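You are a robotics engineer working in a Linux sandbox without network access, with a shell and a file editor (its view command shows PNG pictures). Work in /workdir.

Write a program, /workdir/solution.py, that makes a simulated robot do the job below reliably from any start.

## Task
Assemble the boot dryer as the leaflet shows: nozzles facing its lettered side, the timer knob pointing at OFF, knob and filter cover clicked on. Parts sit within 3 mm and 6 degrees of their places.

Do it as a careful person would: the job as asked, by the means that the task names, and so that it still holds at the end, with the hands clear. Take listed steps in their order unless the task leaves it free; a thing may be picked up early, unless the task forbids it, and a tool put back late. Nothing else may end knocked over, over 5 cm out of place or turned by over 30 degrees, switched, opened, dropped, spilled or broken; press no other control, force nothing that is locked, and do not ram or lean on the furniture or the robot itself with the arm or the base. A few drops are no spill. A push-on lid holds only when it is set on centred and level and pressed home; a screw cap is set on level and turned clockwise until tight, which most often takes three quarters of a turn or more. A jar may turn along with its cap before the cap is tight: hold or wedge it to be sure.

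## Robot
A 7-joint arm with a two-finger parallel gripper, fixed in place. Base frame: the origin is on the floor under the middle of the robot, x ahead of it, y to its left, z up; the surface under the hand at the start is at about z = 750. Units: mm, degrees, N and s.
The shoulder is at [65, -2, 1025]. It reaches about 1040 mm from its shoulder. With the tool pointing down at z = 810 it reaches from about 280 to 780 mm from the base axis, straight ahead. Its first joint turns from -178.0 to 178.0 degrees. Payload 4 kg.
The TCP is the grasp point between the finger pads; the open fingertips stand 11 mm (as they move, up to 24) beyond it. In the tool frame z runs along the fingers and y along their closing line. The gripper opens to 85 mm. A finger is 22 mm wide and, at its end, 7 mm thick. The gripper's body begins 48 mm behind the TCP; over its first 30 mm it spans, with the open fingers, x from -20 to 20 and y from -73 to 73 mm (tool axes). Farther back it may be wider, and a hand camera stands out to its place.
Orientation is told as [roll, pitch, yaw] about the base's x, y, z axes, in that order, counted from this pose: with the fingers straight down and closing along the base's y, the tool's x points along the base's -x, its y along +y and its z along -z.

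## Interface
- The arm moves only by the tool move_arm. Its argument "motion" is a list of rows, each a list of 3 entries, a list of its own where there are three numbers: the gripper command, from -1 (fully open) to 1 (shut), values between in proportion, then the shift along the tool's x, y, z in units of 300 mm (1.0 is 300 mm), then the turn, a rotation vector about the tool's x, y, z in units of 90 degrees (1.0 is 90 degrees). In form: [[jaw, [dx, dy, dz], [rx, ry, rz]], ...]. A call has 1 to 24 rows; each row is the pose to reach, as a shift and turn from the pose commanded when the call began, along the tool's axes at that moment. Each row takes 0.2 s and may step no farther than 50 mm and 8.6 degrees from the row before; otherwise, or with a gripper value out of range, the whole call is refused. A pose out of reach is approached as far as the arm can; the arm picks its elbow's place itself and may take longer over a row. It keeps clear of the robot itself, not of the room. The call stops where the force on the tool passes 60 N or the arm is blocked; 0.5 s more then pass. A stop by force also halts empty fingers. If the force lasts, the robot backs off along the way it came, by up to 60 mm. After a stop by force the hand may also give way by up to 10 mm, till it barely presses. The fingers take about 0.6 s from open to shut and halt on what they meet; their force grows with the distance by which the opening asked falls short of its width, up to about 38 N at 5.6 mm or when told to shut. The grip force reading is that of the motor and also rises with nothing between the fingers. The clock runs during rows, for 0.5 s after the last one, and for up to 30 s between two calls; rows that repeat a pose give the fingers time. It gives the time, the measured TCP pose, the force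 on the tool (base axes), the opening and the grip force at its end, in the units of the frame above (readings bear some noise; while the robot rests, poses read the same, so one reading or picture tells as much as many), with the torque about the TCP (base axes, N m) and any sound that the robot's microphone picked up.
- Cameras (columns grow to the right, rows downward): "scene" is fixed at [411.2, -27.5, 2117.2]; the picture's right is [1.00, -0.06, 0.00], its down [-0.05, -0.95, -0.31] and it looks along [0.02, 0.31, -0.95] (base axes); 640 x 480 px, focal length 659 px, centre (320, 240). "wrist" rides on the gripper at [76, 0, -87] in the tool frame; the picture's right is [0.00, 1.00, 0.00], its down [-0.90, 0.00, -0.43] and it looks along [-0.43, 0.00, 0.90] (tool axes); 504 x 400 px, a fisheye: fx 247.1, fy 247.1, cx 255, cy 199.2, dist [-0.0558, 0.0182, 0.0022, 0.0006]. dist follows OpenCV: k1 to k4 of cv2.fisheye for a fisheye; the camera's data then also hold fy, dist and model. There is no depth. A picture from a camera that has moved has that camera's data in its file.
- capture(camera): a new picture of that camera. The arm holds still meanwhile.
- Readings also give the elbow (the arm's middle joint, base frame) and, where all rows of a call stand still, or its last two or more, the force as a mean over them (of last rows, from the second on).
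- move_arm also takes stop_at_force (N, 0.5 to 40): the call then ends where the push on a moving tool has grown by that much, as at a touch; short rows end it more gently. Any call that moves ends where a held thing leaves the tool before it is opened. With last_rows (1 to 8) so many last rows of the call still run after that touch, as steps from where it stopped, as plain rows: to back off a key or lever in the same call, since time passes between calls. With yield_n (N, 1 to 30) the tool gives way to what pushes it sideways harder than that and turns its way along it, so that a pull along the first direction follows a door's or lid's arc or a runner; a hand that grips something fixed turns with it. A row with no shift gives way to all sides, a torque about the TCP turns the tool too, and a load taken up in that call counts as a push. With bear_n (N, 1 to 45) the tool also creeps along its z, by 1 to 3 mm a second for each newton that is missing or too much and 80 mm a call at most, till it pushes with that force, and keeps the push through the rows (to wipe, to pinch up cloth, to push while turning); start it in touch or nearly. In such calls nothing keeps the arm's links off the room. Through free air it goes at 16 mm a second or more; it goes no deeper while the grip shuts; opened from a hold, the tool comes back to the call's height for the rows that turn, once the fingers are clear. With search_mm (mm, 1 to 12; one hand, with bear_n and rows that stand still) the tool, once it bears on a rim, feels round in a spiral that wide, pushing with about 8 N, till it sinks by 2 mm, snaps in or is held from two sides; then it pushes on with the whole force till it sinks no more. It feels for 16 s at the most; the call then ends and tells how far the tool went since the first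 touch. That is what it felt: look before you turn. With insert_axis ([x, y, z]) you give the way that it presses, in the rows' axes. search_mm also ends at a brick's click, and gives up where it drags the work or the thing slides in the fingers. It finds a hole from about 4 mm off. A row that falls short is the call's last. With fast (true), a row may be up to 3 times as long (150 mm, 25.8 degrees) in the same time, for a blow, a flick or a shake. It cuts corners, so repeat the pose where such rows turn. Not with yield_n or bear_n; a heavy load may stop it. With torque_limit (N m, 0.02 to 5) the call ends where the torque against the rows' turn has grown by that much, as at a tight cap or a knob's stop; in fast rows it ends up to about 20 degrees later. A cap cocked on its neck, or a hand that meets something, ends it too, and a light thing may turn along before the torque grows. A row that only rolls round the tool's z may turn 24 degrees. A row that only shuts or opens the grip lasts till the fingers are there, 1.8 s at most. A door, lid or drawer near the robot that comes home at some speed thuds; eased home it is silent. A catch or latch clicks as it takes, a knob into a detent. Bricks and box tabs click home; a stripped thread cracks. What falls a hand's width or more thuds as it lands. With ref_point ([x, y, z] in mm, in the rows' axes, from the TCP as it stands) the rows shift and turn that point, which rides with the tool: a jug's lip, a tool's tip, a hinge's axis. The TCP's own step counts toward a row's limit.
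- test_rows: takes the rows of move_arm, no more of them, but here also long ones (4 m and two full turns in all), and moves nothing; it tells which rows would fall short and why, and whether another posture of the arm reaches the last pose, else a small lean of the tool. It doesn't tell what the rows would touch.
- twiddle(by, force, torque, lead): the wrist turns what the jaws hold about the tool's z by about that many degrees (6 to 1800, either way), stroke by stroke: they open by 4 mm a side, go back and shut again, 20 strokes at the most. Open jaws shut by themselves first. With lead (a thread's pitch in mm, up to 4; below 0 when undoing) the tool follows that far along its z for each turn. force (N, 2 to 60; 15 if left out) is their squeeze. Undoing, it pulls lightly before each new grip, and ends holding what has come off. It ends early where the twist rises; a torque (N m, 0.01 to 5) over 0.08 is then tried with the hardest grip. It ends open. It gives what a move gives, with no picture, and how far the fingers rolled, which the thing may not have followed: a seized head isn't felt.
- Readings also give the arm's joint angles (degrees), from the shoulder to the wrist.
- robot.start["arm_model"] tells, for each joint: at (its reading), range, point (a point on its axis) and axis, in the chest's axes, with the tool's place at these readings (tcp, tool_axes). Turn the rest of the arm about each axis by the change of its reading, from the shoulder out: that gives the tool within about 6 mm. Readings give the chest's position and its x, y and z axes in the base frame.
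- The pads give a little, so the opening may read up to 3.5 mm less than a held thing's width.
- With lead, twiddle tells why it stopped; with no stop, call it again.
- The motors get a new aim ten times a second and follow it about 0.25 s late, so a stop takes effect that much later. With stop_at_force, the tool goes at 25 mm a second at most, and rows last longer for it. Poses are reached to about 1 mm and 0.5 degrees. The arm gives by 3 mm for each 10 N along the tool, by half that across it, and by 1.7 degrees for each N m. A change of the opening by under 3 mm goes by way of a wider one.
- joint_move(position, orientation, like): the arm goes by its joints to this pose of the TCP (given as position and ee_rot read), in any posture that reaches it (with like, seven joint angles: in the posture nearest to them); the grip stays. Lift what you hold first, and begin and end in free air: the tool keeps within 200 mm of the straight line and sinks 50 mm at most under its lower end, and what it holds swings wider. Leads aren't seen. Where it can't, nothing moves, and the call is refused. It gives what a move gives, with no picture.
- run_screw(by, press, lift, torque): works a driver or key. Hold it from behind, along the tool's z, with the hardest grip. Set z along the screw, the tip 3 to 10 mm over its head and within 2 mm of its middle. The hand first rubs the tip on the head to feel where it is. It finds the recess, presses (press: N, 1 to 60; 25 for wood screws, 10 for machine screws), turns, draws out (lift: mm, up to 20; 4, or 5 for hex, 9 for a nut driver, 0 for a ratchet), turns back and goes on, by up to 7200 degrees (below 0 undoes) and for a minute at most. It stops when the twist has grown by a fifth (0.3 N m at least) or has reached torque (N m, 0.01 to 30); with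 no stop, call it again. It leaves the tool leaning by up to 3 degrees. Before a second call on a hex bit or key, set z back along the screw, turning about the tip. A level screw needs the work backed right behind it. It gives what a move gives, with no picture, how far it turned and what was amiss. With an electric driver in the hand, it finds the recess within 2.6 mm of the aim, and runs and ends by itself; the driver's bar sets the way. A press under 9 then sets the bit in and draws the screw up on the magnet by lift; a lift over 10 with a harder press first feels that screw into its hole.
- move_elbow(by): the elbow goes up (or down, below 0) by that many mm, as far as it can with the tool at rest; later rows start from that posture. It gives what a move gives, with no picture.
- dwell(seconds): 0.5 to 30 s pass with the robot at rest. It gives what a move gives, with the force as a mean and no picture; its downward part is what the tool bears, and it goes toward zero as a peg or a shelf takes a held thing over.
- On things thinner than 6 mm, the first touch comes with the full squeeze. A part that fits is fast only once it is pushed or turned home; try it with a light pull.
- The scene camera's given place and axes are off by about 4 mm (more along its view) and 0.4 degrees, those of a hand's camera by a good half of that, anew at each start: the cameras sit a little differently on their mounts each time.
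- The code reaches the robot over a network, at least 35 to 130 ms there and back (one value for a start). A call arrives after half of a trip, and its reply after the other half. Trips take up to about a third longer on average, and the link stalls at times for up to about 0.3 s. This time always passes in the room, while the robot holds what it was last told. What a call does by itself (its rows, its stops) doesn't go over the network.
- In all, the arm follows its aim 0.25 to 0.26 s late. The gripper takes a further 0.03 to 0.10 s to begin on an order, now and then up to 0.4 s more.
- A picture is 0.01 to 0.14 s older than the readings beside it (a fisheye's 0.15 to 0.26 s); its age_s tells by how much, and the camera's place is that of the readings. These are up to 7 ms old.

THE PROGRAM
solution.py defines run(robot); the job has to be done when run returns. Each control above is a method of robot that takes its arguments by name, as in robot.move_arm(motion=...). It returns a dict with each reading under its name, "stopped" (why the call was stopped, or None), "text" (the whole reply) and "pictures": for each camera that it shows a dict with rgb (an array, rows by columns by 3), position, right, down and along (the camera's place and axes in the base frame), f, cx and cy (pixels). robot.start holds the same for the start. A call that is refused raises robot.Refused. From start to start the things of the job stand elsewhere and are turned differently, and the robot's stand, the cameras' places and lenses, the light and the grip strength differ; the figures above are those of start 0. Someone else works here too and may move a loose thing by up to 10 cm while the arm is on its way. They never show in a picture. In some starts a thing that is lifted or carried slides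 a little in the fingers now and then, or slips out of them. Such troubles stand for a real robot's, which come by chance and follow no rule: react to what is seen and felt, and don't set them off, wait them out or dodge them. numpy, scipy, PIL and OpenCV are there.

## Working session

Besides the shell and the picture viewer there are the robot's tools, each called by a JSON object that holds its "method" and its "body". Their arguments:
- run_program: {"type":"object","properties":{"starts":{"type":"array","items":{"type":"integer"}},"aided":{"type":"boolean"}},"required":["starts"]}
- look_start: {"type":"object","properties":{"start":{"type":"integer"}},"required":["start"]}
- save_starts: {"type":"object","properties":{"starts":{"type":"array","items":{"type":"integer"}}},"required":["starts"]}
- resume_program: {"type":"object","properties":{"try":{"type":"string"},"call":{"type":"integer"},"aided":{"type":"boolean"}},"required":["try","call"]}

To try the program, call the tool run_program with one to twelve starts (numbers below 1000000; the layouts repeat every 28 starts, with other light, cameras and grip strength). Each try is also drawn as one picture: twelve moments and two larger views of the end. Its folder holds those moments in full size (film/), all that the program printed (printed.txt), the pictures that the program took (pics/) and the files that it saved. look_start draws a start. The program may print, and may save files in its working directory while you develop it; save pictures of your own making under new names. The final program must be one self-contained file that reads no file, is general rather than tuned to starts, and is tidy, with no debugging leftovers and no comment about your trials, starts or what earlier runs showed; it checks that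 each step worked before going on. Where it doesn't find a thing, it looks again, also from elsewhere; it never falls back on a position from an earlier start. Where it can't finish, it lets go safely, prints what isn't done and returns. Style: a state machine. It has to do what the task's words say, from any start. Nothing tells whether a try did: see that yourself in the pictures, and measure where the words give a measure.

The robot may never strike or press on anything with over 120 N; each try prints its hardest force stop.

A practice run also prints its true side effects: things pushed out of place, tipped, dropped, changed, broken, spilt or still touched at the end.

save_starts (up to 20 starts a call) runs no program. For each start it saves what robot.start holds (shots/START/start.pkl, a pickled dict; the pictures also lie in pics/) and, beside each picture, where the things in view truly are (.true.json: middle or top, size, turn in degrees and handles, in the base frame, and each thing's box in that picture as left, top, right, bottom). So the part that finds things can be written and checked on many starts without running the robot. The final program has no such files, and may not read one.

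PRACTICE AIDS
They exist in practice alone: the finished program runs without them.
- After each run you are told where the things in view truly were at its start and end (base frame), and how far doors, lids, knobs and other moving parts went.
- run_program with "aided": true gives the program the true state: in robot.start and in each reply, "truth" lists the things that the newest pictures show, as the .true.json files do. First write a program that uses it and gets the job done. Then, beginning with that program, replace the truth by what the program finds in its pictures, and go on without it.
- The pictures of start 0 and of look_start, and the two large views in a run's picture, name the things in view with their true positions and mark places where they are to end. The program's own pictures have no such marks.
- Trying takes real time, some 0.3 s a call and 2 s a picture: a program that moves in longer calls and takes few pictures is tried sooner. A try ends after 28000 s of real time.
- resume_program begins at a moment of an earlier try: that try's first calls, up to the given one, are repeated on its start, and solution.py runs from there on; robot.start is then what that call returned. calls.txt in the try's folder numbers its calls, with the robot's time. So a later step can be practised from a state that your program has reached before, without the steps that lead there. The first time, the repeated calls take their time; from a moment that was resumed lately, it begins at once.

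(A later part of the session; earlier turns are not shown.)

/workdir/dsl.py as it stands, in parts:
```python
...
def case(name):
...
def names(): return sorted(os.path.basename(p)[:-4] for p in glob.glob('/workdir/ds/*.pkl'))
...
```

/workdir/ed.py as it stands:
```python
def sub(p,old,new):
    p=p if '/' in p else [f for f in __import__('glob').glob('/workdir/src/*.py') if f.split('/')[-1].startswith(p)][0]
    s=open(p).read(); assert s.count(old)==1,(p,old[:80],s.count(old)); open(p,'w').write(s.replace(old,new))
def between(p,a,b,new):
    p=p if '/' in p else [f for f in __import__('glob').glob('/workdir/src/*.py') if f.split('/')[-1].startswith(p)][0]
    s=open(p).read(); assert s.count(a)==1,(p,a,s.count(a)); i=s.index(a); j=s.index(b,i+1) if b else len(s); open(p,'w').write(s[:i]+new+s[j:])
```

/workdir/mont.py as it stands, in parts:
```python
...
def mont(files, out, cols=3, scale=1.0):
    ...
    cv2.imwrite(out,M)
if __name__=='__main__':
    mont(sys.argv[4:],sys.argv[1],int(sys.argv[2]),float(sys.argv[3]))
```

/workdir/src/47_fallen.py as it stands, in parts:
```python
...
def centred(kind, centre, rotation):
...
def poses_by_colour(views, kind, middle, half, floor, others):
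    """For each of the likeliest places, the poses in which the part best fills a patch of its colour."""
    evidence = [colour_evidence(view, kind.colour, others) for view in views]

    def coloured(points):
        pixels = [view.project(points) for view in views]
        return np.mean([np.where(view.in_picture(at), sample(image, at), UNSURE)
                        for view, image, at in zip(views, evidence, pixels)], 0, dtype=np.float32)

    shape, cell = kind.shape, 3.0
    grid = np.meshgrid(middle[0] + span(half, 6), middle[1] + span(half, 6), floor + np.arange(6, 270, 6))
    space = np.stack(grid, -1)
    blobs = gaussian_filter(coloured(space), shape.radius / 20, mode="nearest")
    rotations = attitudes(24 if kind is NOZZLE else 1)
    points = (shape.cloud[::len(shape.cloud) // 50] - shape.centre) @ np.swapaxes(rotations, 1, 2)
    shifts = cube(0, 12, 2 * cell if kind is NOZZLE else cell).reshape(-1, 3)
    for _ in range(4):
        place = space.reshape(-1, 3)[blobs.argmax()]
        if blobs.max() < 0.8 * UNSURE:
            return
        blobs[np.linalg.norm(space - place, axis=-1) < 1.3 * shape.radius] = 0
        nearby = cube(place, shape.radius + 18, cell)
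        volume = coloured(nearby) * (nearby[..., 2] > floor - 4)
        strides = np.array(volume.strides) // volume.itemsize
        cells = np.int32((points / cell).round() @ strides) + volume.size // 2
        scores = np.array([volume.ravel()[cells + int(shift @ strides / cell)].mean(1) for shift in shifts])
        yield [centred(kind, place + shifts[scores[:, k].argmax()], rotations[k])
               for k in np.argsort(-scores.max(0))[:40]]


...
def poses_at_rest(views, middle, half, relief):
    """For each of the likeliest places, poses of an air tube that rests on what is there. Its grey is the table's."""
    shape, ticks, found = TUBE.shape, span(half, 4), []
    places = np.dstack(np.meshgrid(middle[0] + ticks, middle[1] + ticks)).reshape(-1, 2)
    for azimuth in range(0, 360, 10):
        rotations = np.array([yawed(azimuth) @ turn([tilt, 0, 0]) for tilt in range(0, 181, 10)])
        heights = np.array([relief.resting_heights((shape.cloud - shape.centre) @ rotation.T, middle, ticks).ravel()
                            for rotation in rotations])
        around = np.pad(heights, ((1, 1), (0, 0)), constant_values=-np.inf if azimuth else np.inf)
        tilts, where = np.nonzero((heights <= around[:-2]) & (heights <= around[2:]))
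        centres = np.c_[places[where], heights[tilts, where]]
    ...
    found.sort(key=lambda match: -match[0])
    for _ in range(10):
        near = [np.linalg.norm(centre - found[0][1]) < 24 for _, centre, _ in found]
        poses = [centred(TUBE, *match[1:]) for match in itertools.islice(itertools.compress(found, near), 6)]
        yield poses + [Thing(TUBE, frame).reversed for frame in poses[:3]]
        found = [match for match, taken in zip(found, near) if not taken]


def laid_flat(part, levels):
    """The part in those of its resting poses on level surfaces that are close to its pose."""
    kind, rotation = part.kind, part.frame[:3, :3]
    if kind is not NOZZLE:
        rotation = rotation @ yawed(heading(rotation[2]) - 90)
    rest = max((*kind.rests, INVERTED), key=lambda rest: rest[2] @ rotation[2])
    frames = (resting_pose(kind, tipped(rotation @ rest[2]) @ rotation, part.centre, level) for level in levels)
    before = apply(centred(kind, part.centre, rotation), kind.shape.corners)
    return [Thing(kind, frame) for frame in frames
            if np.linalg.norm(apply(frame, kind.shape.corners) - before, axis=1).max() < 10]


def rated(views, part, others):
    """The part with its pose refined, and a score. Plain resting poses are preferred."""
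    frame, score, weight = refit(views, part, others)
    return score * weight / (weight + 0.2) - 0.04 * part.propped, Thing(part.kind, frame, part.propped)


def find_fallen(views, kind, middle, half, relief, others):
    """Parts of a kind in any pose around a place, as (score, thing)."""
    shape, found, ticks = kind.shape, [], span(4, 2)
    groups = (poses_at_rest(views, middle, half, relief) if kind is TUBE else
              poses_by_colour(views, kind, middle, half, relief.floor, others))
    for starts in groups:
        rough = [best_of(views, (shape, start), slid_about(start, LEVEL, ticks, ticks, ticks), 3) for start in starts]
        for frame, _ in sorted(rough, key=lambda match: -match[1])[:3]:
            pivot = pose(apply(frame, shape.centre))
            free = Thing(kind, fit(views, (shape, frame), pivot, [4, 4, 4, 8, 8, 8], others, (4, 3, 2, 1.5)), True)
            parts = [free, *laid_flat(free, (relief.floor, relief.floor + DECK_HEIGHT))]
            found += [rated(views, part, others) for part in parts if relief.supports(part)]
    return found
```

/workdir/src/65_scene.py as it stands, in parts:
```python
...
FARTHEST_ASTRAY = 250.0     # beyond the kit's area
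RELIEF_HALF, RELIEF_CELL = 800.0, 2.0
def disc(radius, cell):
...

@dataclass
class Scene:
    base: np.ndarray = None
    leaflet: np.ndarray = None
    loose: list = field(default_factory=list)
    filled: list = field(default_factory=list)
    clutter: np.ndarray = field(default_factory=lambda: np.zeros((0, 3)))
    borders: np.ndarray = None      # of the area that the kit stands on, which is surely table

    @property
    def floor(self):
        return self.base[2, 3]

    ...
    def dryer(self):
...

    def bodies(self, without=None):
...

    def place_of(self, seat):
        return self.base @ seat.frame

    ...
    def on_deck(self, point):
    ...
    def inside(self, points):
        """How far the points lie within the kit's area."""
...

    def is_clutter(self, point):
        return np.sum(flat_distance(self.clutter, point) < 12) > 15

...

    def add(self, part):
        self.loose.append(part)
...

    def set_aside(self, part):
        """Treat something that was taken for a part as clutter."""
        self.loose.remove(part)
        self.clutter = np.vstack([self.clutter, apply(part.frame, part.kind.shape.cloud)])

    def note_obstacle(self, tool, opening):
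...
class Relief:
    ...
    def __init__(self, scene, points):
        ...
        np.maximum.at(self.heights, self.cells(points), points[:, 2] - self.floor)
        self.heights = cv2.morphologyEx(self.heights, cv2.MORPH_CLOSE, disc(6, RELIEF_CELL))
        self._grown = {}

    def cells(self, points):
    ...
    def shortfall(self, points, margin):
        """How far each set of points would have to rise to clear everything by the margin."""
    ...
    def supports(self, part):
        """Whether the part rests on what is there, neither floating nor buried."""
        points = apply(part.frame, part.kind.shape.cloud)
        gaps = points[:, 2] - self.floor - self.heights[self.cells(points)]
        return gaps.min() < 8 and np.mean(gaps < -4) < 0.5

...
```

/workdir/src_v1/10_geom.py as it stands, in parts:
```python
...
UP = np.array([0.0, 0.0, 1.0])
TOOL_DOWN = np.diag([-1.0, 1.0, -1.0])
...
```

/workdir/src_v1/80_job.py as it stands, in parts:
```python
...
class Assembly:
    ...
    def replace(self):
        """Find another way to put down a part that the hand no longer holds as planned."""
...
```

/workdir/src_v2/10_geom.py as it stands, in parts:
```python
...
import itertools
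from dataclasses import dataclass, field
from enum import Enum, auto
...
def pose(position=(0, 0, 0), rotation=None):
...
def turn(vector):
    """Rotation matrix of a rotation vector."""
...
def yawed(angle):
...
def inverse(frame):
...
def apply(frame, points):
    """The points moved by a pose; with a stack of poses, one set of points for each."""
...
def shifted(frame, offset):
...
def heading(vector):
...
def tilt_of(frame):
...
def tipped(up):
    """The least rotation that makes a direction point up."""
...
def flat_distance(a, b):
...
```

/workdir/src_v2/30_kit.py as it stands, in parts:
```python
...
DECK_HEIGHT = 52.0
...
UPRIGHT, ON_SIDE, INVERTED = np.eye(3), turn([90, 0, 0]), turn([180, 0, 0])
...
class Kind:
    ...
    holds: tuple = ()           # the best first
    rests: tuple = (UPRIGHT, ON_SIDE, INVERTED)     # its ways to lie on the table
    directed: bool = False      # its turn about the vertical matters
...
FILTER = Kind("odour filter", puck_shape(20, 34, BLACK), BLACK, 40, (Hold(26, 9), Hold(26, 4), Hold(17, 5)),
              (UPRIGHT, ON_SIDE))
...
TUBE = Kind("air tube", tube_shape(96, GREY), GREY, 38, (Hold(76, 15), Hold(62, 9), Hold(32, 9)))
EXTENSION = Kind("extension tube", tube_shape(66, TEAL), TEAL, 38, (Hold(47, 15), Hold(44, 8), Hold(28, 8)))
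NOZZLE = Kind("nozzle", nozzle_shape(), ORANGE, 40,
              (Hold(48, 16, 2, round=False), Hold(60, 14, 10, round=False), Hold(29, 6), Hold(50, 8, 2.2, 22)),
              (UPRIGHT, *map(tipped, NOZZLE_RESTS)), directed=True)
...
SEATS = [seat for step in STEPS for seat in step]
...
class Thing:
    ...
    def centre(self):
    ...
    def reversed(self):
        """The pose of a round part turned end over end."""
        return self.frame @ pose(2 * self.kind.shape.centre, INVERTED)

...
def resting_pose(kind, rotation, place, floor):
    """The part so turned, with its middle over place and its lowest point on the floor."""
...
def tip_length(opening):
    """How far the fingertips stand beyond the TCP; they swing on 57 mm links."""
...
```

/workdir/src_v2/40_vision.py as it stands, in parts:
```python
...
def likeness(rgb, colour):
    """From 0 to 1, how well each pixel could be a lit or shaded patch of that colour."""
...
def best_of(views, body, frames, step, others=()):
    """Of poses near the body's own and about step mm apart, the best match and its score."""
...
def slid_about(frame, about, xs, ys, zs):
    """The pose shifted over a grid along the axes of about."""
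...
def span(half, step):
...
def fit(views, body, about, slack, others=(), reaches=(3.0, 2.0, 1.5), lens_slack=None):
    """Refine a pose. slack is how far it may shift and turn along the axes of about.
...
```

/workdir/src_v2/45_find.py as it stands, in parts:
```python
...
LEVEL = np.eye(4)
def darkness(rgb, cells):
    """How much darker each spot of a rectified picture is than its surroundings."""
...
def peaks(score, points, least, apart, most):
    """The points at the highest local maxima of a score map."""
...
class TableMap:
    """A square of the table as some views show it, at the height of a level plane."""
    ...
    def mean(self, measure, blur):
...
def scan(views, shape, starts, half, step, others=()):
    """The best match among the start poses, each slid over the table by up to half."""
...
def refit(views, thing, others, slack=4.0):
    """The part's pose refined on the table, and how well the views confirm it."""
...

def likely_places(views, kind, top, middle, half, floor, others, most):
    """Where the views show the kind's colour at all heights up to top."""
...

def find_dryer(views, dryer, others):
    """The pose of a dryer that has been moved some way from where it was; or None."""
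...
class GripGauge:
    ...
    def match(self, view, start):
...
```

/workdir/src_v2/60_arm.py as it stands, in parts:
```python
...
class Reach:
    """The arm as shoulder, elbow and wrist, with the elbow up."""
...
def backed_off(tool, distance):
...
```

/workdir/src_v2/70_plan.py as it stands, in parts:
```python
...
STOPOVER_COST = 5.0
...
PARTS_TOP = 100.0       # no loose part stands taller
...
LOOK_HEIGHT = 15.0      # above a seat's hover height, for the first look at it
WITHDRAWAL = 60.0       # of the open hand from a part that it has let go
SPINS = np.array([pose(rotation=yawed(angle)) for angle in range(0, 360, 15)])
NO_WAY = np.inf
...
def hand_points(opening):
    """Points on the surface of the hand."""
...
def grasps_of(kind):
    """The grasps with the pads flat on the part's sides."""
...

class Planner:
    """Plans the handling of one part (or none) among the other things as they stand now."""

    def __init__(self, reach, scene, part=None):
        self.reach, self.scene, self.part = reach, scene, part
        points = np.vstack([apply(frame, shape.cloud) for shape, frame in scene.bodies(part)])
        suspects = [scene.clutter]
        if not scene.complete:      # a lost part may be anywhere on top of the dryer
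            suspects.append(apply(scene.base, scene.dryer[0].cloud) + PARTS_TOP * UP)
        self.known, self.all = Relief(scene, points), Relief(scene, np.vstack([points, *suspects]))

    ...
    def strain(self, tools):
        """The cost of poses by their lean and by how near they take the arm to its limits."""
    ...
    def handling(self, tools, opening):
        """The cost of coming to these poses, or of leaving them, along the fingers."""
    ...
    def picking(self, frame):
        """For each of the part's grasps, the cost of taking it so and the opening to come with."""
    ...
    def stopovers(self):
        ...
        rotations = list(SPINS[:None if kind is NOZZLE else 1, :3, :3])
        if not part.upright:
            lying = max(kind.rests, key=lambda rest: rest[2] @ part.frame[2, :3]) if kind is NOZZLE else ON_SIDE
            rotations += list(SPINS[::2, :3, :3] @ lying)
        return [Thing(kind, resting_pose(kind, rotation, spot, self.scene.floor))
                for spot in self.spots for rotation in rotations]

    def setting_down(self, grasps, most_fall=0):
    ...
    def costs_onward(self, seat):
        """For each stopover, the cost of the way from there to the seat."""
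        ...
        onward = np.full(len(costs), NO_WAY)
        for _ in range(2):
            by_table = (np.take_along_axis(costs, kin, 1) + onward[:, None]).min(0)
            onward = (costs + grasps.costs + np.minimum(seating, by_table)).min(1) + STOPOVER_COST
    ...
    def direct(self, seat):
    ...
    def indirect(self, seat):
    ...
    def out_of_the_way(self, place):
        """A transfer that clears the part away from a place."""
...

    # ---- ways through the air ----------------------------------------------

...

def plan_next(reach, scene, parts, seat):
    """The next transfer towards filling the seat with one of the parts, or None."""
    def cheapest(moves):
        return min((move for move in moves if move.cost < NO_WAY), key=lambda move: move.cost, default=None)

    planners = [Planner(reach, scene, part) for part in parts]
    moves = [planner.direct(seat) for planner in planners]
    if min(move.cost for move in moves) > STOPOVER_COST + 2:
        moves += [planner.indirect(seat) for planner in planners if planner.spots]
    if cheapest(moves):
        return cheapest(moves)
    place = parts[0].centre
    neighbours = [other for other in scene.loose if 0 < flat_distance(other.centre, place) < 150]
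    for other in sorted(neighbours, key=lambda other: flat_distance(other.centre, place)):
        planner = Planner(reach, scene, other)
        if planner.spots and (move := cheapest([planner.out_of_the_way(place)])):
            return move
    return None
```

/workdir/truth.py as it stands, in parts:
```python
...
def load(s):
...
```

View /workdir/v/a.png

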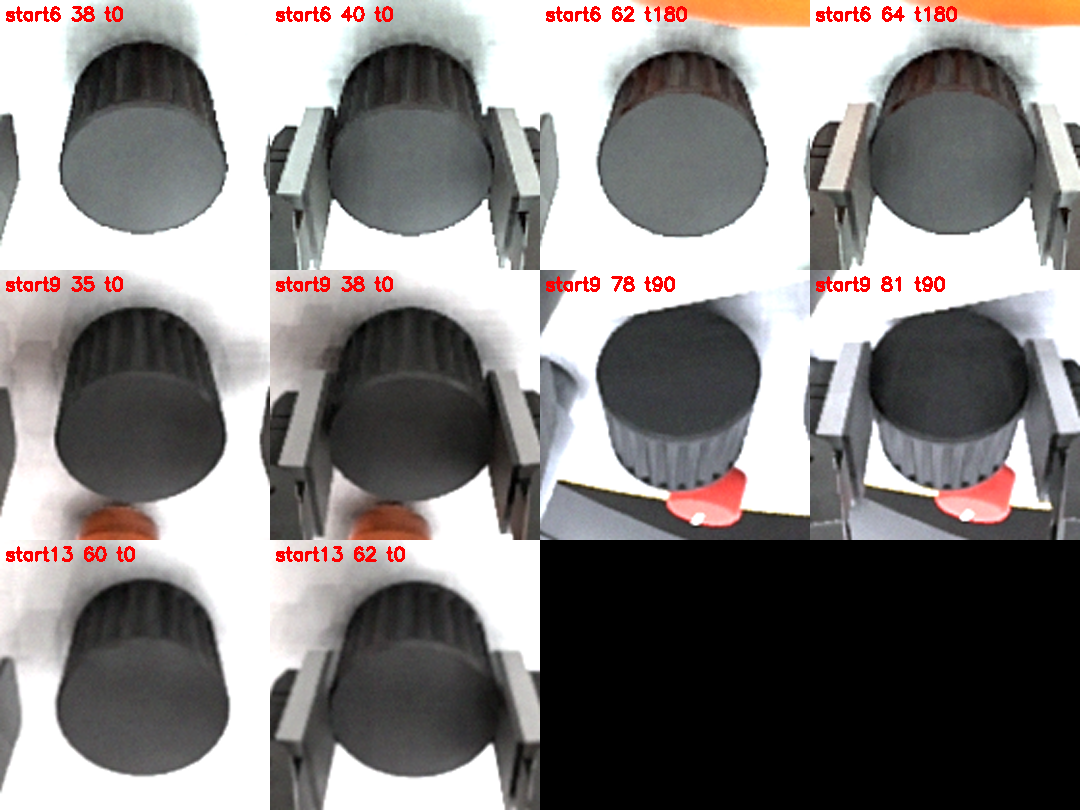

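```bash
cd /workdir && python - <<'EOF'
from ed import *
# kit
sub('30','''        """The pose of a round part turned end over end."""
        return self.frame @ pose(2 * self.kind.shape.centre, INVERTED)''','''        """The pose of a round part turned end over end about the middle of its barrel."""
        corners = self.kind.shape.corners
        barrel = corners[corners[:, 0] > corners[:, 0].max() - 1, 2]
        return self.frame @ pose((0, 0, barrel.min() + barrel.max()), INVERTED)''')
sub('30','''    rests: tuple = (UPRIGHT, ON_SIDE, INVERTED)     # its ways to lie on the table''','''    rests: tuple = (UPRIGHT, ON_SIDE, INVERTED)     # its ways to lie on a level surface''')
# upright search
between('45','def likely_places(','def find_dryer(','''def rated(views, part, others):
    """A score for a supposed part, and the part with its pose refined. Plain resting poses are preferred."""
    frame, score, weight = refit(views, part, others)
    return score * weight / (weight + 0.2) - 0.04 * part.propped, Thing(part.kind, frame, part.propped)


def find_upright(views, kind, middle, half, floor, others):
    """Parts of a kind that stand in a square of the table, as (score, thing)."""
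    def measure(patch):
        return likeness(patch, kind.colour) * (1 if np.ptp(kind.colour) else 2.5 * darkness(patch, 19))

    top, found = kind.shape.corners[:, 2].max(), []
    shares = (0.2, 0.6, 0.97) if top > 60 else (0.5,)
    tables = [TableMap(views, middle, half, floor + share * top, others) for share in shares]
    coloured = np.prod([table.mean(measure, 6) for table in tables], 0) ** (1 / len(tables))
    for place in peaks(coloured, tables[0].points, 0.25, 30, 12):
        near = sorted(views, key=lambda view: np.linalg.norm(view.eye - place))[:5]
        starts = [resting_pose(kind, yawed(angle), place, floor) for angle in range(0, 360, 15 if kind is NOZZLE else 360)]
        frame, rough = scan(near, kind.shape, starts, 18, 3, others)
        if rough > 0.2:
            found.append(rated(near, Thing(kind, frame), others))
    return found


''')
between('47','def laid_flat(',None,'''def laid_flat(part, levels):
    """The part in those of its resting poses on level surfaces that are close to its pose."""
    kind, rotation = part.kind, part.frame[:3, :3]
    if kind is not NOZZLE:
        rotation = rotation @ yawed(heading(rotation[2]) - 90)
    rest = max(kind.rests, key=lambda rest: rest[2] @ rotation[2])
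    frames = (resting_pose(kind, tipped(rotation @ rest[2]) @ rotation, part.centre, level) for level in levels)
    before = apply(centred(kind, part.centre, rotation), kind.shape.corners)
    return [Thing(kind, frame) for frame in frames
            if np.linalg.norm(apply(frame, kind.shape.corners) - before, axis=1).max() < 10]


def find_fallen(views, kind, middle, half, relief, others):
    """Parts of a kind in any pose around a place, as (score, thing)."""
    def fitted(start):
        pivot = pose(apply(start, shape.centre))
        return Thing(kind, fit(views, (shape, start), pivot, [4, 4, 4, 8, 8, 8], others, (4, 3, 2, 1.5)), True)

    shape, found, ticks = kind.shape, [], span(4, 2)
    groups = (poses_at_rest(views, middle, half, relief) if kind is TUBE else
              poses_by_colour(views, kind, middle, half, relief.floor, others))
    for starts in groups:
        rough = [best_of(views, (shape, start), slid_about(start, LEVEL, ticks, ticks, ticks), 3) for start in starts]
        parts = [fitted(frame) for frame, _ in sorted(rough, key=lambda match: -match[1])[:3]]
        if kind in (TUBE, EXTENSION):
            parts += [fitted(part.reversed) for part in parts[:2]]
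        if kind is FILTER:      # its ends are alike
            parts = [Thing(kind, part.reversed, True) if tilt_of(part.frame) > 90 else part for part in parts]
        parts += [flat for part in parts for flat in laid_flat(part, (relief.floor, relief.floor + DECK_HEIGHT))]
        found += [rated(views, part, others) for part in parts if relief.supports(part)]
    return found


''')
sub('47','''        poses = [centred(TUBE, *match[1:]) for match in itertools.islice(itertools.compress(found, near), 6)]
        yield poses + [Thing(TUBE, frame).reversed for frame in poses[:3]]
''','''        yield [centred(TUBE, *match[1:]) for match in itertools.islice(itertools.compress(found, near), 8)]
''')
sub('47','''    for _ in range(10):
        near''','''    for _ in range(10 if half > 100 else 4):
        near''')
sub('65','''        """Whether the part rests on what is there, neither floating nor buried."""
        points = apply(part.frame, part.kind.shape.cloud)
        gaps = points[:, 2] - self.floor - self.heights[self.cells(points)]
        return gaps.min() < 8 and np.mean(gaps < -4) < 0.5''','''        """Whether the part rests on what is there, neither floating nor buried."""
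        points = apply(part.frame, part.kind.shape.cloud)
        gaps = points[:, 2] - self.floor - self.heights[self.cells(points)]
        return gaps.min() < 8 and np.mean(gaps < -4) < 0.4''')
sub('65','''    borders: np.ndarray = None      # of the area that the kit stands on, which is surely table
''','''    refuted: list = field(default_factory=list)     # places where something only looked like a part
    borders: np.ndarray = None      # of the area that the kit stands on, which is surely table
    ceiling: float = 0.0            # no lost part can reach higher
''')
sub('65','''    def place_of(self, seat):''','''    def points(self, without=None):
        return np.vstack([apply(frame, shape.cloud) for shape, frame in self.bodies(without)])

    def place_of(self, seat):''')
between('65','    def is_clutter(','    def add(','''    def doubt(self, part):
        """How much less a match counts for what is known of its place."""
        cluttered = np.sum(flat_distance(self.clutter, part.centre) < 12) > 15
        return 0.12 * cluttered + 0.15 * sum(np.linalg.norm(part.centre - place) < 10 for place in self.refuted)

    def has_room_for(self, part):
        """Whether a part could be there, given the table and the other things."""
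        seated = [Thing(seat.kind, self.place_of(seat)) for seat in self.filled]
        buried = self.on_deck(part.centre) and part.centre[2] < self.floor + DECK_HEIGHT
        astray = self.borders is not None and self.inside(part.centre) < -FARTHEST_ASTRAY
        return not buried and not astray and all(
            np.linalg.norm(part.centre - other.centre) > 28 for other in self.loose + seated)

''')
sub('65','''        self.loose.remove(part)
        self.clutter''','''        self.loose.remove(part)
        self.refuted.append(part.centre)
        self.clutter''')
sub('70','''        points = np.vstack([apply(frame, shape.cloud) for shape, frame in scene.bodies(part)])
        suspects = [scene.clutter]
        if not scene.complete:      # a lost part may be anywhere on top of the dryer
            suspects.append(apply(scene.base, scene.dryer[0].cloud) + PARTS_TOP * UP)
''','''        points, suspects = scene.points(part), [scene.clutter]
        if not scene.complete:      # a lost part may be anywhere on top of the dryer
            above = apply(scene.base, scene.dryer[0].cloud) + PARTS_TOP * UP
            suspects.append(np.minimum(above, (np.inf, np.inf, scene.ceiling)))
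''')
EOF
cat > t26.py <<'EOF'
# planner on the saved fallen poses
from dsl import *
for n in names():
    if len(sys.argv)>1 and not any(n.endswith('_'+a) for a in sys.argv[1:]): continue
    if not os.path.exists(f'tmp/{n}.pose'): continue
    d=case(n); sc=d['scene']; k=d['kind']; b=inverse(sc.base); R=Reach(d['start']); f,pr=pickle.load(open(f'tmp/{n}.pose','rb')); p=Thing(k,f,pr)
    if k is FILTER and tilt_of(f)>90: p.frame=p.reversed
    sc.borders=ConvexHull(np.vstack([*(apply(f,sh.corners) for sh,f in sc.bodies()[:2]),*(p.centre for p in sc.loose)])[:,:2]).equations
    sc.loose.append(p); seats=[s for s in SEATS if s.kind is k and s not in sc.filled]
    t0=time.time(); m=plan_next(R,sc,[p],seats[0])
    print(n[4:],k.name,apply(b,p.centre).round().astype(int),'t%.0f'%tilt_of(p.frame),'az%.0f'%heading((b@f)[:,2]),'r%.0f'%flat_distance(p.centre,R.shoulder),'|',m and '%s %s cost %.1f lean %.0f/%.0f'%('' if m.part is p else 'OTHER','seat' if m.seat else 'table t%.0f'%tilt_of(m.goal),m.cost,180-tilt_of(m.pick),180-tilt_of(m.release)),'%.0fs'%(time.time()-t0),flush=True)
EOF
export OMP_NUM_THREADS=1; timeout 560 python t22.py grey 12_166 6_257 6_293 3_383 17_384 17_284 13_267 3_292 > tmp/grey.txt 2>&1 & timeout 560 python t26.py; wait; cat tmp/grey.txt
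```

```text
11_051 odour filter [-23 -28  69] t0 az-1 r516 |  seat cost 3.0 lean 0/0 1s
11_090 odour filter [-23 -28  69] t0 az-6 r516 |  seat cost 3.0 lean 0/0 1s
11_125 timer knob [-114 -143    9] t180 az19 r439 | OTHER table t0 cost 1.3 lean 10/10 36s
11_283 air tube [35 44 92] t96 az1 r579 |  seat cost 7.6 lean 47/50 13s
12_104 air tube [ -87 -170   19] t90 az-89 r529 |  seat cost 6.5 lean 30/60 0s
12_204 air tube [-141   45   19] t90 az89 r743 | OTHER table t0 cost 2.3 lean 10/10 8s
12_307 extension tube [-50  -6  83] t0 az-59 r659 |  seat cost 0.4 lean 10/10 1s
13_046 odour filter [-148 -145   17] t0 az176 r496 |  seat cost 3.4 lean 0/0 1s
13_215 timer knob [  2 -70  61] t0 az-53 r510 |  seat cost 0.8 lean 0/0 1s
13_267 air tube [-207   49   19] t90 az175 r694 |  table t90 cost 12.7 lean 10/10 20s
13_319 air tube [53  3 82] t105 az-126 r573 |  table t90 cost 16.6 lean 30/0 23s
13_356 air tube [53  3 82] t105 az-126 r573 |  table t90 cost 16.7 lean 31/0 20s
14_067 filter cover [12  2 81] t44 az-71 r686 |  table t0 cost 9.1 lean 24/20 19s
14_107 timer knob [ -37 -147   16] t90 az60 r546 |  table t90 cost 21.8 lean 18/10 18s
14_355 air tube [ -31 -138   19] t90 az-90 r554 |  seat cost 7.8 lean 20/70 8s
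14_400 air tube [162  57  19] t90 az84 r743 |  table t90 cost 15.7 lean 18/10 9s
14_438 air tube [ 35 118  19] t90 az2 r801 | None 11s
14_480 air tube [161  57  19] t90 az84 r743 | None 10s
14_518 extension tube [-181   66   19] t90 az-104 r792 | OTHER table t0 cost 2.2 lean 20/20 13s
14_586 extension tube [-86  38  95] t22 az-142 r739 |  seat cost 5.4 lean 42/20 0s
14_628 extension tube [-85  39  95] t22 az-142 r738 |  seat cost 5.4 lean 42/20 0s
17_067 filter cover [ 24 -12  74] t23 az-72 r663 |  table t0 cost 8.2 lean 23/0 18s
17_284 air tube [-156   14   19] t90 az98 r764 | OTHER table t0 cost 1.4 lean 10/10 10s
17_384 air tube [-155   17   19] t90 az93 r763 | OTHER table t0 cost 1.4 lean 10/10 13s
17_531 nozzle [242  40  20] t90 az-147 r668 |  seat cost 10.2 lean 22/70 0s
17_567 nozzle [289   7  20] t90 az174 r636 |  seat cost 9.8 lean 31/60 0s
1_086 timer knob [-11 -63  68] t90 az-106 r520 |  table t0 cost 14.9 lean 42/50 24s
1_109 air tube [ 80  42 101] t0 az126 r659 |  seat cost 0.6 lean 0/0 0s
1_147 air tube [ 80  42 101] t0 az87 r659 |  seat cost 0.6 lean 0/0 0s
21_120 air tube [ -38 -152   19] t90 az-159 r500 |  table t90 cost 12.0 lean 10/10 12s
21_182 air tube [ -39 -152   19] t90 az-159 r499 |  table t90 cost 12.0 lean 10/10 9s
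21_222 extension tube [-79  43 166] t1 az-58 r583 |  seat cost 0.0 lean 1/0 0s
3_047 odour filter [-25 -67  72] t90 az155 r512 |  seat cost 11.6 lean 20/70 23s
3_115 filter cover [  7 -40  80] t137 az-125 r522 |  table t90 cost 20.5 lean 37/18 26s
3_156 timer knob [-156 -103   11] t1 az-127 r557 |  seat cost 1.2 lean 1/0 1s
3_292 air tube [ 65 201  19] t90 az-145 r736 |  seat cost 9.2 lean 20/70 7s
3_329 air tube [-48  68 100] t0 az46 r644 |  seat cost 0.4 lean 0/0 0s
3_383 air tube [ 47 114  46] t119 az86 r656 |  table t90 cost 15.2 lean 21/20 7s
3_435 extension tube [-55 142  33] t0 az147 r714 |  seat cost 0.9 lean 10/10 0s
4_050 odour filter [-25  -1  72] t90 az66 r618 |  seat cost 11.3 lean 40/50 21s
4_090 timer knob [ -34 -107   11] t5 az-6 r514 |  seat cost 3.3 lean 5/0 1s
4_201 air tube [ 80 -43 101] t0 az-132 r571 |  seat cost 0.0 lean 0/0 0s
4_259 extension tube [ 80  44 166] t0 az-55 r658 |  seat cost 0.0 lean 0/0 0s
6_048 odour filter [-191  -18   17] t0 az76 r637 |  seat cost 3.5 lean 10/10 1s
6_092 filter cover [ 3 44 83] t30 az73 r618 |  table t0 cost 7.9 lean 10/20 21s
6_132 timer knob [-10 -62  68] t94 az62 r519 |  table t90 cost 20.2 lean 10/15 24s
6_257 air tube [-42 128  19] t90 az86 r711 |  table t90 cost 13.4 lean 10/10 7s
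6_293 air tube [256 112  19] t90 az39 r677 |  table t90 cost 13.0 lean 0/0 9s
6_346 air tube [214 187  19] t90 az28 r745 |  table t90 cost 12.7 lean 15/0 12s
6_419 extension tube [150  94  19] t90 az-14 r649 |  seat cost 6.7 lean 40/50 0s
7_128 air tube [ 17 131  48] t0 az-167 r794 |  seat cost 1.6 lean 20/20 0s
7_151 air tube [-80  44 101] t0 az-14 r761 |  seat cost 1.2 lean 20/20 0s
9_046 odour filter [107 132  20] t90 az60 r386 | OTHER table t0 cost 0.8 lean 0/0 28s
9_106 filter cover [ 7 35 82] t28 az-12 r517 |  table t0 cost 7.2 lean 10/20 25s
9_163 air tube [-81 -43 101] t0 az138 r628 |  seat cost 0.0 lean 0/0 0s
9_200 air tube [  70 -124   48] t0 az10 r638 |  seat cost 0.6 lean 0/0 0s
12_166 grey [ 88 130  18] 90 | MISS | near 0.38/90 | false 0.31 [ 44 132  19] 18s
13_267 grey [-208   52   19] 90 | ok 0.39 e3.8/90  | near 0.30/89 | false 0.22  19s
17_284 grey [-153   15   18] 90 | ok 0.40 e2.9/90  | near 0.27/86 | false 0.26  18s
17_384 grey [-155   18   18] 90 | ok 0.52 e1.1/90  | near 0.32/90 | false 0.21  19s
3_292 grey [ 63 202  19] 90 | ok 0.39 e1.7/90  | near 0.34/90 | false 0.29  18s
3_383 grey [ 50 114  43] 125 | ok 0.31 e4.8/119 P | near 0.38/86 | false 0.24  17s
6_257 grey [-38 127  19] 90 | ok 0.35 e3.9/90  | near 0.31/90 | false 0.32 [-32 151  11] 16s
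6_293 grey [256 112  18] 90 | ok 0.59 e1.3/90  | near 0.38/90 | false 0.33 [-54 -40  96] 16s
```

```bash
cd /workdir && cat > t27.py <<'EOF'
from dsl import *
def setup(n):
    n='020_'+n; d=case(n); sc=d['scene']; k=d['kind']; R=Reach(d['start']); f,pr=pickle.load(open(f'tmp/{n}.pose','rb')); p=Thing(k,f,pr)
    if k is FILTER and tilt_of(f)>90: p.frame=p.reversed
    sc.borders=ConvexHull(np.vstack([*(apply(f,sh.corners) for sh,f in sc.bodies()[:2]),*(p.centre for p in sc.loose)])[:,:2]).equations
    sc.loose.append(p); return R,sc,p,[s for s in SEATS if s.kind is k and s not in sc.filled][0]
if __name__=='__main__':
  ims=[]
  for n in sys.argv[1:]:
    R,sc,p,seat=setup(n); P=Planner(R,sc,p); pk,_=P.picking(p.frame); on=P.costs_onward(seat) if P.spots else np.array([np.inf])
    print(n,p.kind.name,'picks',np.isfinite(pk).sum(),pk.min().round(1),'reachable',np.isfinite(P.strain(p.frame@grasps_of(p.kind).tools)).sum(),'spots',len(P.spots),'onward',np.isfinite(on).sum(),on.min().round(1))
    im=cv2.cvtColor(np.uint8(np.clip(np.where(P.all.heights>0,P.all.heights*.7+60,0),0,255)),cv2.COLOR_GRAY2BGR); im[P.all.cells(apply(p.frame,p.kind.shape.cloud))]=(0,0,255)
    for s in P.spots: cv2.circle(im,tuple(int(v) for v in P.all.cells(s)[::-1]),4,(0,255,0),-1)
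    cv2.line(im,(400,400),tuple(int(v) for v in P.all.cells(R.shoulder)[::-1]),(255,100,0),1)
    im=im[220:580,220:580][::-1].copy(); cv2.putText(im,n,(5,20),0,.6,(0,255,255),2); ims.append(im)
  mont(ims,'/workdir/v/a.png',3,1)
EOF
OMP_NUM_THREADS=1 timeout 560 python t27.py 11_125 12_204 14_438 14_480 14_518 17_284 9_046 14_400 14_107
```

```text
11_125 timer knob picks 126 0.0 reachable 671 spots 8 onward 21 5.6
12_204 air tube picks 0 inf reachable 133 spots 3 onward 28 5.2
14_438 air tube picks 0 inf reachable 106 spots 5 onward 53 5.0
14_480 air tube picks 0 inf reachable 151 spots 5 onward 53 5.0
14_518 extension tube picks 0 inf reachable 138 spots 6 onward 49 5.9
17_284 air tube picks 0 inf reachable 124 spots 3 onward 35 5.0
9_046 odour filter picks 0 inf reachable 360 spots 8 onward 89 7.6
14_400 air tube picks 1 3.2 reachable 151 spots 4 onward 40 5.0
14_107 timer knob picks 26 1.9 reachable 312 spots 8 onward 14 5.6
```

View /workdir/v/a.png

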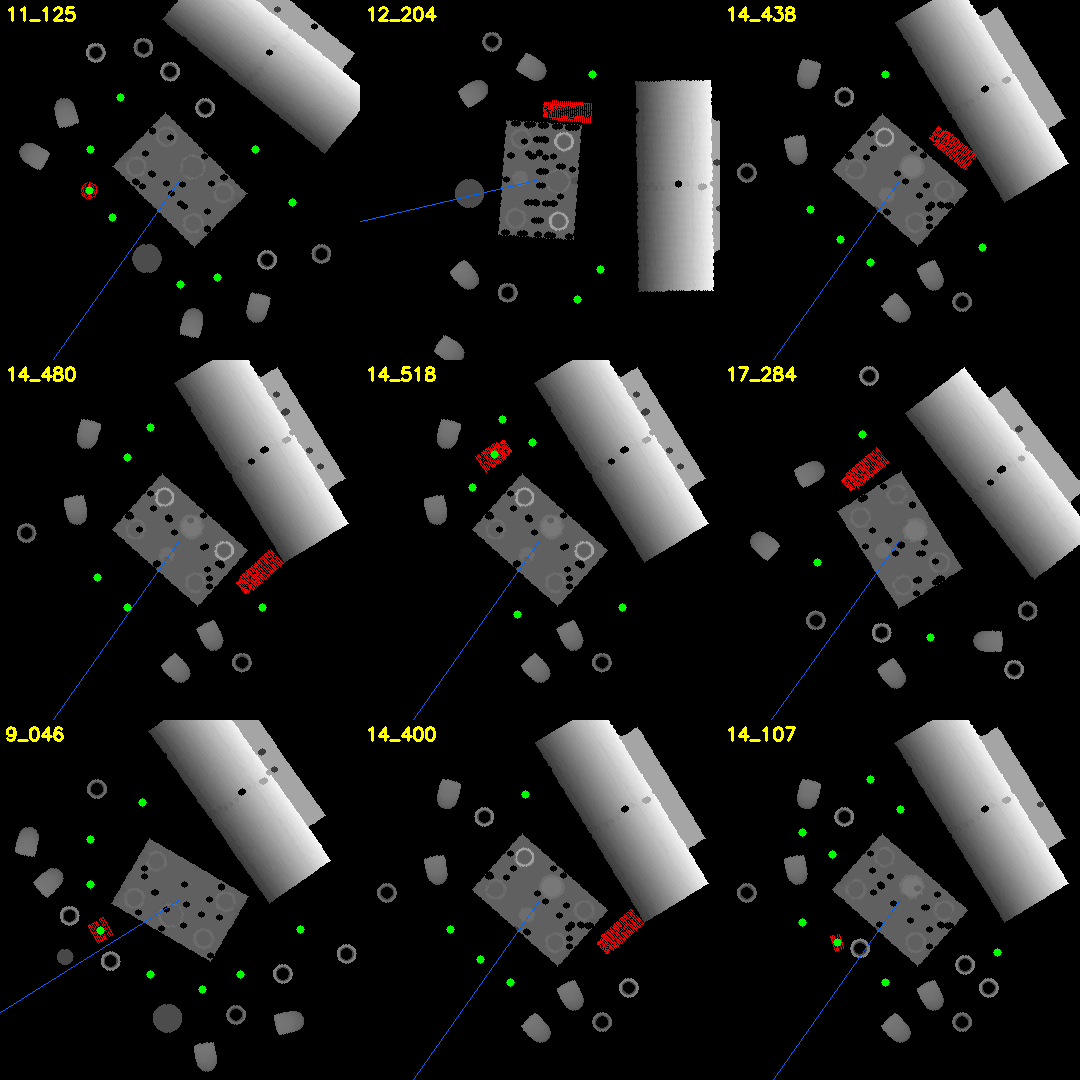

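```bash
cd /workdir && python - <<'EOF'
from ed import *
sub('10','from dataclasses import dataclass, field','from dataclasses import dataclass, field, replace')
sub('65',"cv2.MORPH_CLOSE, disc(6, RELIEF_CELL))","cv2.MORPH_CLOSE, disc(8, RELIEF_CELL))")
sub('70','''class Planner:
''','''@dataclass
class Shove:
    """A plan to push a part with the shut fingers to where it can be grasped."""
    part: Thing
    start: np.ndarray       # of the tool
    shift: np.ndarray
    cost: float


class Planner:
''')
sub('70','''        if not part.upright:
            lying = max(kind.rests, key=lambda rest: rest[2] @ part.frame[2, :3]) if kind is NOZZLE else ON_SIDE
            rotations += list(SPINS[::2, :3, :3] @ lying)
''','''        if not part.upright:
            lying = max(kind.rests, key=lambda rest: rest[2] @ part.frame[2, :3]) if kind is NOZZLE else ON_SIDE
            rotations += list(SPINS[::2, :3, :3] @ lying)
        if kind.clicks and tilt_of(part.frame) > 100:
            rotations.append(INVERTED)
''')
sub('70','''        for _ in range(2):
            by_table''','''        for _ in range(4):
            by_table''')
sub('70','''    # ---- ways through the air ---''','''    def pushing_poses(self, way):
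        """Poses of the shut hand just behind the part, for a push along a level direction."""
        cloud = apply(self.part.frame, self.part.kind.shape.cloud)
        leans = [turn([*lean, 0]) for lean in itertools.product(span(45, 9), repeat=2) if np.hypot(*lean) <= 45]
        tools = np.array([pose(rotation=lean @ yawed(heading(way) + angle) @ TOOL_DOWN)
                          for lean in leans for angle in range(0, 360, 90)])
        tools = backed_off(shifted(tools, self.part.centre), tip_length(0))
        hand = apply(tools, hand_points(0))
        rise = cloud[:, 2].min() + 7 - hand[..., 2].min(1)
        lead = np.where(hand[..., 2] + rise[:, None] < cloud[:, 2].max() + 3, hand @ way, -np.inf).max(1)
        return shifted(tools, np.outer(rise, UP) + np.outer((cloud @ way).min() - lead - SHOVE_RUN_UP, way))

    def shoves(self):
        """Pushes after which the part can be grasped. One that would roll is only pushed along its axis."""
        part = self.part
        rolls = part.kind is not NOZZLE and 45 < tilt_of(part.frame) < 135
        for angle in heading(part.frame[:, 2]) + np.arange(0, 360, 180 if rolls else 45):
            way = yawed(angle)[:, 0]
            front = part.centre + way * ((apply(part.frame, part.kind.shape.corners) - part.centre) @ way).max()
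            tools = self.pushing_poses(way)
            costs = self.handling(tools, 0)
            for distance in range(20, 240, 20):
                shift, run = distance * way, (distance + SHOVE_RUN_UP) * way
                costs = np.maximum(costs, self.handling(shifted(tools, run), 0))
                hemmed = self.all.shortfall((front + shift)[None], 10) > 0
                astray = self.scene.inside(front + shift) < min(self.scene.inside(front), 0) - 30
                if hemmed or astray or costs.min() == NO_WAY:
                    break
                picking = np.sort(self.picking(shifted(part.frame, shift))[0])[3]
                yield Shove(part, tools[costs.argmin()], run, costs.min() + picking + distance / 40)

    # ---- ways through the air ---''')
sub('70','''WITHDRAWAL = 60.0 ''','''SHOVE_RUN_UP = 7.0
WITHDRAWAL = 60.0 ''')
between('70','def plan_next(',None,'''def plan_next(reach, scene, parts, seat):
    """The next transfer or shove towards filling the seat with one of the parts, or None."""
    def cheapest(moves):
        return min((move for move in moves if move.cost < NO_WAY), key=lambda move: move.cost, default=None)

    def clear_a_neighbour():
        neighbours = [other for other in scene.loose if 0 < flat_distance(other.centre, part.centre) < 150]
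        for other in sorted(neighbours, key=lambda other: flat_distance(other.centre, part.centre)):
            planner = Planner(reach, scene, other)
            if planner.spots and (move := cheapest([planner.out_of_the_way(part.centre)])):
                return move
        return None

    planners = [Planner(reach, scene, part) for part in parts]
    moves = [planner.direct(seat) for planner in planners]
    if min(move.cost for move in moves) > STOPOVER_COST + 2:
        moves += [planner.indirect(seat) for planner in planners if planner.spots]
    if cheapest(moves):
        return cheapest(moves)
    part = parts[0]
    if Planner(reach, replace(scene, loose=[part]), part).picking(part.frame)[0].min() < 5:
        return clear_a_neighbour() or cheapest(planners[0].shoves())
    return cheapest(planners[0].shoves()) or clear_a_neighbour()


''')
sub('./t26.py',"m and '%s %s cost","m and ('SHOVE %s cost %.1f lean %.0f'%((b[:3,:3]@m.shift).round(),m.cost,180-tilt_of(m.start)) if isinstance(m,Shove) else '%s %s cost")
sub('./t26.py',"180-tilt_of(m.release)),","180-tilt_of(m.release))),")
EOF
OMP_NUM_THREADS=1 timeout 560 python t26.py 11_125 12_204 14_438 14_480 14_518 17_284 17_384 9_046 14_400 14_107
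```

```text
11_125 timer knob [-114 -143    9] t180 az19 r439 |  table t90 cost 34.1 lean 40/50 30s
12_204 air tube [-141   45   19] t90 az89 r743 | OTHER table t0 cost 2.3 lean 10/10 9s
14_107 timer knob [ -37 -147   16] t90 az60 r546 |  table t90 cost 21.8 lean 18/10 18s
14_400 air tube [162  57  19] t90 az84 r743 |  table t90 cost 15.7 lean 18/10 9s
14_438 air tube [ 35 118  19] t90 az2 r801 | None 12s
14_480 air tube [161  57  19] t90 az84 r743 | None 10s
14_518 extension tube [-181   66   19] t90 az-104 r792 | OTHER table t0 cost 2.2 lean 20/20 12s
17_284 air tube [-156   14   19] t90 az98 r764 | OTHER table t0 cost 1.4 lean 10/10 12s
17_384 air tube [-155   17   19] t90 az93 r763 | OTHER table t0 cost 1.4 lean 10/10 15s
9_046 odour filter [107 132  20] t90 az60 r386 | OTHER table t0 cost 0.8 lean 0/0 26s
```

```bash
cd /workdir && cat > t28.py <<'EOF'
from t27 import *
for n in sys.argv[1:]:
    R,sc,p,seat=setup(n); P=Planner(R,sc,p)
    for angle in heading(p.frame[:,2])+np.array([0,180]):
        way=yawed(angle)[:,0]; T=P.pushing_poses(way); front=p.centre+way*48
        print(n,round(angle),'strain',np.isfinite(P.strain(T)).sum(),'of',len(T),[ (d,int(np.isfinite(P.handling(shifted(T,d*way),0)).sum()),int(P.all.shortfall((front+d*way)[None],10)>0),int(sc.inside(front+d*way)),int(np.isfinite(P.picking(shifted(p.frame,d*way))[0]).sum())) for d in range(0,200,30)])
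EOF
OMP_NUM_THREADS=1 timeout 560 python t28.py 12_204 14_438 14_480 14_518 17_284 9_046
```

```text
12_204 -5 strain 154 of 324 [(0, 12, 0, 106, 0), (30, 15, 0, 103, 0), (60, 11, 0, 100, 0), (90, 8, 1, 97, 0), (120, 2, 1, 94, 0), (150, 3, 1, 92, 0), (180, 5, 1, 89, 0)]
12_204 175 strain 53 of 324 [(0, 0, 0, 115, 0), (30, 1, 0, 110, 0), (60, 2, 0, 80, 0), (90, 4, 0, 50, 0), (120, 14, 1, 20, 0), (150, 22, 1, -9, 0), (180, 4, 0, -39, 0)]
14_438 -39 strain 77 of 324 [(0, 0, 0, 155, 0), (30, 0, 0, 125, 0), (60, 3, 1, 95, 0), (90, 5, 1, 65, 0), (120, 7, 0, 35, 0), (150, 4, 0, 5, 0), (180, 4, 0, -24, 0)]
14_438 141 strain 70 of 324 [(0, 3, 0, 228, 0), (30, 7, 0, 199, 0), (60, 6, 0, 171, 0), (90, 6, 0, 143, 0), (120, 2, 0, 115, 0), (150, 0, 0, 86, 0), (180, 0, 0, 58, 0)]
14_480 42 strain 155 of 324 [(0, 26, 0, 73, 0), (30, 27, 1, 67, 0), (60, 36, 1, 62, 0), (90, 35, 1, 56, 0), (120, 0, 1, 50, 0), (150, 0, 1, 28, 0), (180, 0, 0, 5, 0)]
14_480 222 strain 40 of 324 [(0, 0, 0, 91, 0), (30, 0, 0, 96, 0), (60, 16, 0, 102, 0), (90, 28, 1, 94, 0), (120, 45, 1, 77, 0), (150, 41, 0, 56, 0), (180, 1, 1, 26, 5)]
14_518 -146 strain 31 of 324 [(0, 3, 0, 63, 0), (30, 6, 0, 41, 0), (60, 9, 0, 19, 2), (90, 21, 1, -2, 11), (120, 18, 1, -24, 2), (150, 21, 0, -46, 0), (180, 0, 0, -70, 0)]
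14_518 34 strain 116 of 324 [(0, 12, 0, 79, 0), (30, 12, 0, 77, 2), (60, 8, 0, 75, 0), (90, 9, 0, 74, 6), (120, 9, 1, 72, 11), (150, 7, 1, 70, 3), (180, 4, 1, 68, 0)]
17_284 40 strain 139 of 324 [(0, 21, 0, 106, 0), (30, 19, 0, 116, 0), (60, 25, 0, 125, 0), (90, 24, 1, 108, 2), (120, 22, 1, 91, 2), (150, 17, 1, 74, 0), (180, 22, 1, 57, 0)]
17_284 220 strain 33 of 324 [(0, 2, 0, 77, 0), (30, 13, 0, 67, 0), (60, 22, 0, 58, 0), (90, 34, 0, 49, 0), (120, 25, 0, 40, 7), (150, 24, 0, 30, 23), (180, 29, 1, 21, 34)]
9_046 30 strain 227 of 324 [(0, 8, 0, 128, 0), (30, 18, 1, 155, 1), (60, 25, 1, 182, 0), (90, 1, 1, 210, 0), (120, 0, 1, 237, 0), (150, 0, 1, 264, 0), (180, 0, 1, 266, 0)]
9_046 210 strain 235 of 324 [(0, 2, 0, 36, 0), (30, 19, 1, 7, 0), (60, 14, 1, -21, 0), (90, 18, 0, -51, 11), (120, 2, 0, -80, 32), (150, 0, 0, -109, 32), (180, 74, 0, -139, 35)]
```

```bash
cd /workdir && python - <<'EOF'
from ed import *
between('70','    def shoves(self):','    # ---- ways through the air','''    def shoves(self):
        """Pushes towards places where the part can be grasped. Those that would set it rolling cost more."""
        part = self.part
        rolls = part.kind is not NOZZLE and 45 < tilt_of(part.frame) < 135
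        for angle in range(0, 360, 45):
            way = yawed(heading(part.frame[:, 2]) + angle)[:, 0]
            front = part.centre + way * ((apply(part.frame, part.kind.shape.corners) - part.centre) @ way).max()
            tools, stroke = self.pushing_poses(way), None
            costs = self.handling(tools, 0) + (8 if rolls and angle % 180 else 0)
            for distance in range(20, 240, 20):
                shift, run = distance * way, (distance + SHOVE_RUN_UP) * way
                pushing = self.handling(shifted(tools, run), 0)
                costs = np.maximum(costs, pushing + (8 if rolls and angle % 180 else 0))
                if costs.min() < NO_WAY:
                    stroke = Shove(part, tools[costs.argmin()], run, costs.min())
                hemmed = self.all.shortfall((front + shift)[None], 10) > 0
                astray = self.scene.inside(front + shift) < min(self.scene.inside(front), 0) - 30
                if hemmed or astray or not stroke or pushing.min() == NO_WAY:
                    break
                picking = np.sort(self.picking(shifted(part.frame, shift))[0])[2]
                yield replace(stroke, cost=stroke.cost + picking + distance / 40)

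''')
sub('70','''            tools, stroke = self.pushing_poses(way), None
            costs = self.handling(tools, 0) + (8 if rolls and angle % 180 else 0)
''','''            tools, stroke = self.pushing_poses(way), None
            costs, risk = self.handling(tools, 0), 8 if rolls and angle % 180 else 0
''')
sub('70','''np.maximum(costs, pushing + (8 if rolls and angle % 180 else 0))''','''np.maximum(costs, pushing)''')
sub('70','''run, costs.min())''','''run, costs.min() + risk)''')
sub('70','''for lean in leans for angle in range(0, 360, 90)])''','''for lean in leans for angle in range(0, 360, 45)])''')
EOF
cat > t28.py <<'EOF'
from t27 import *
for n in sys.argv[1:]:
    R,sc,p,seat=setup(n); b=inverse(sc.base)
    for S in (sc,replace(sc,loose=[p])):
        t0=time.time(); M=sorted([m for m in Planner(R,S,p).shoves() if m.cost<np.inf],key=lambda m:m.cost)
        print(n,len(S.loose),[((b[:3,:3]@m.shift).round()[:2].tolist(),round(float(m.cost),1),round(180-tilt_of(m.start))) for m in M[:3]],'%.0fs'%(time.time()-t0),flush=True)
EOF
OMP_NUM_THREADS=1 timeout 560 python t28.py 12_204 14_438 14_480 14_518 17_284 9_046
```

```text
12_204 8 [] 2s
12_204 1 [] 2s
14_438 8 [] 2s
14_438 1 [] 2s
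14_480 7 [] 2s
14_480 1 [] 1s
14_518 6 [([-6.0, -26.0], 8.0, 32), ([25.0, 104.0], 9.8, 25), ([21.0, 85.0], 11.0, 25)] 5s
14_518 1 [([-11.0, -46.0], 4.6, 32), ([-16.0, -65.0], 4.9, 32), ([-21.0, -85.0], 5.0, 32)] 5s
17_284 10 [([9.0, -66.0], 8.2, 32), ([9.0, -66.0], 8.2, 32), ([9.0, -66.0], 9.7, 32)] 4s
17_284 1 [([9.0, -66.0], 7.7, 32), ([9.0, -66.0], 7.7, 32), ([9.0, -66.0], 7.7, 32)] 4s
9_046 13 [([-13.0, -23.0], 7.8, 0), ([7.0, -26.0], 13.8, 13)] 4s
9_046 1 [([-13.0, -23.0], 2.4, 0), ([13.0, 23.0], 3.4, 38), ([23.0, 41.0], 3.9, 38)] 16s
```

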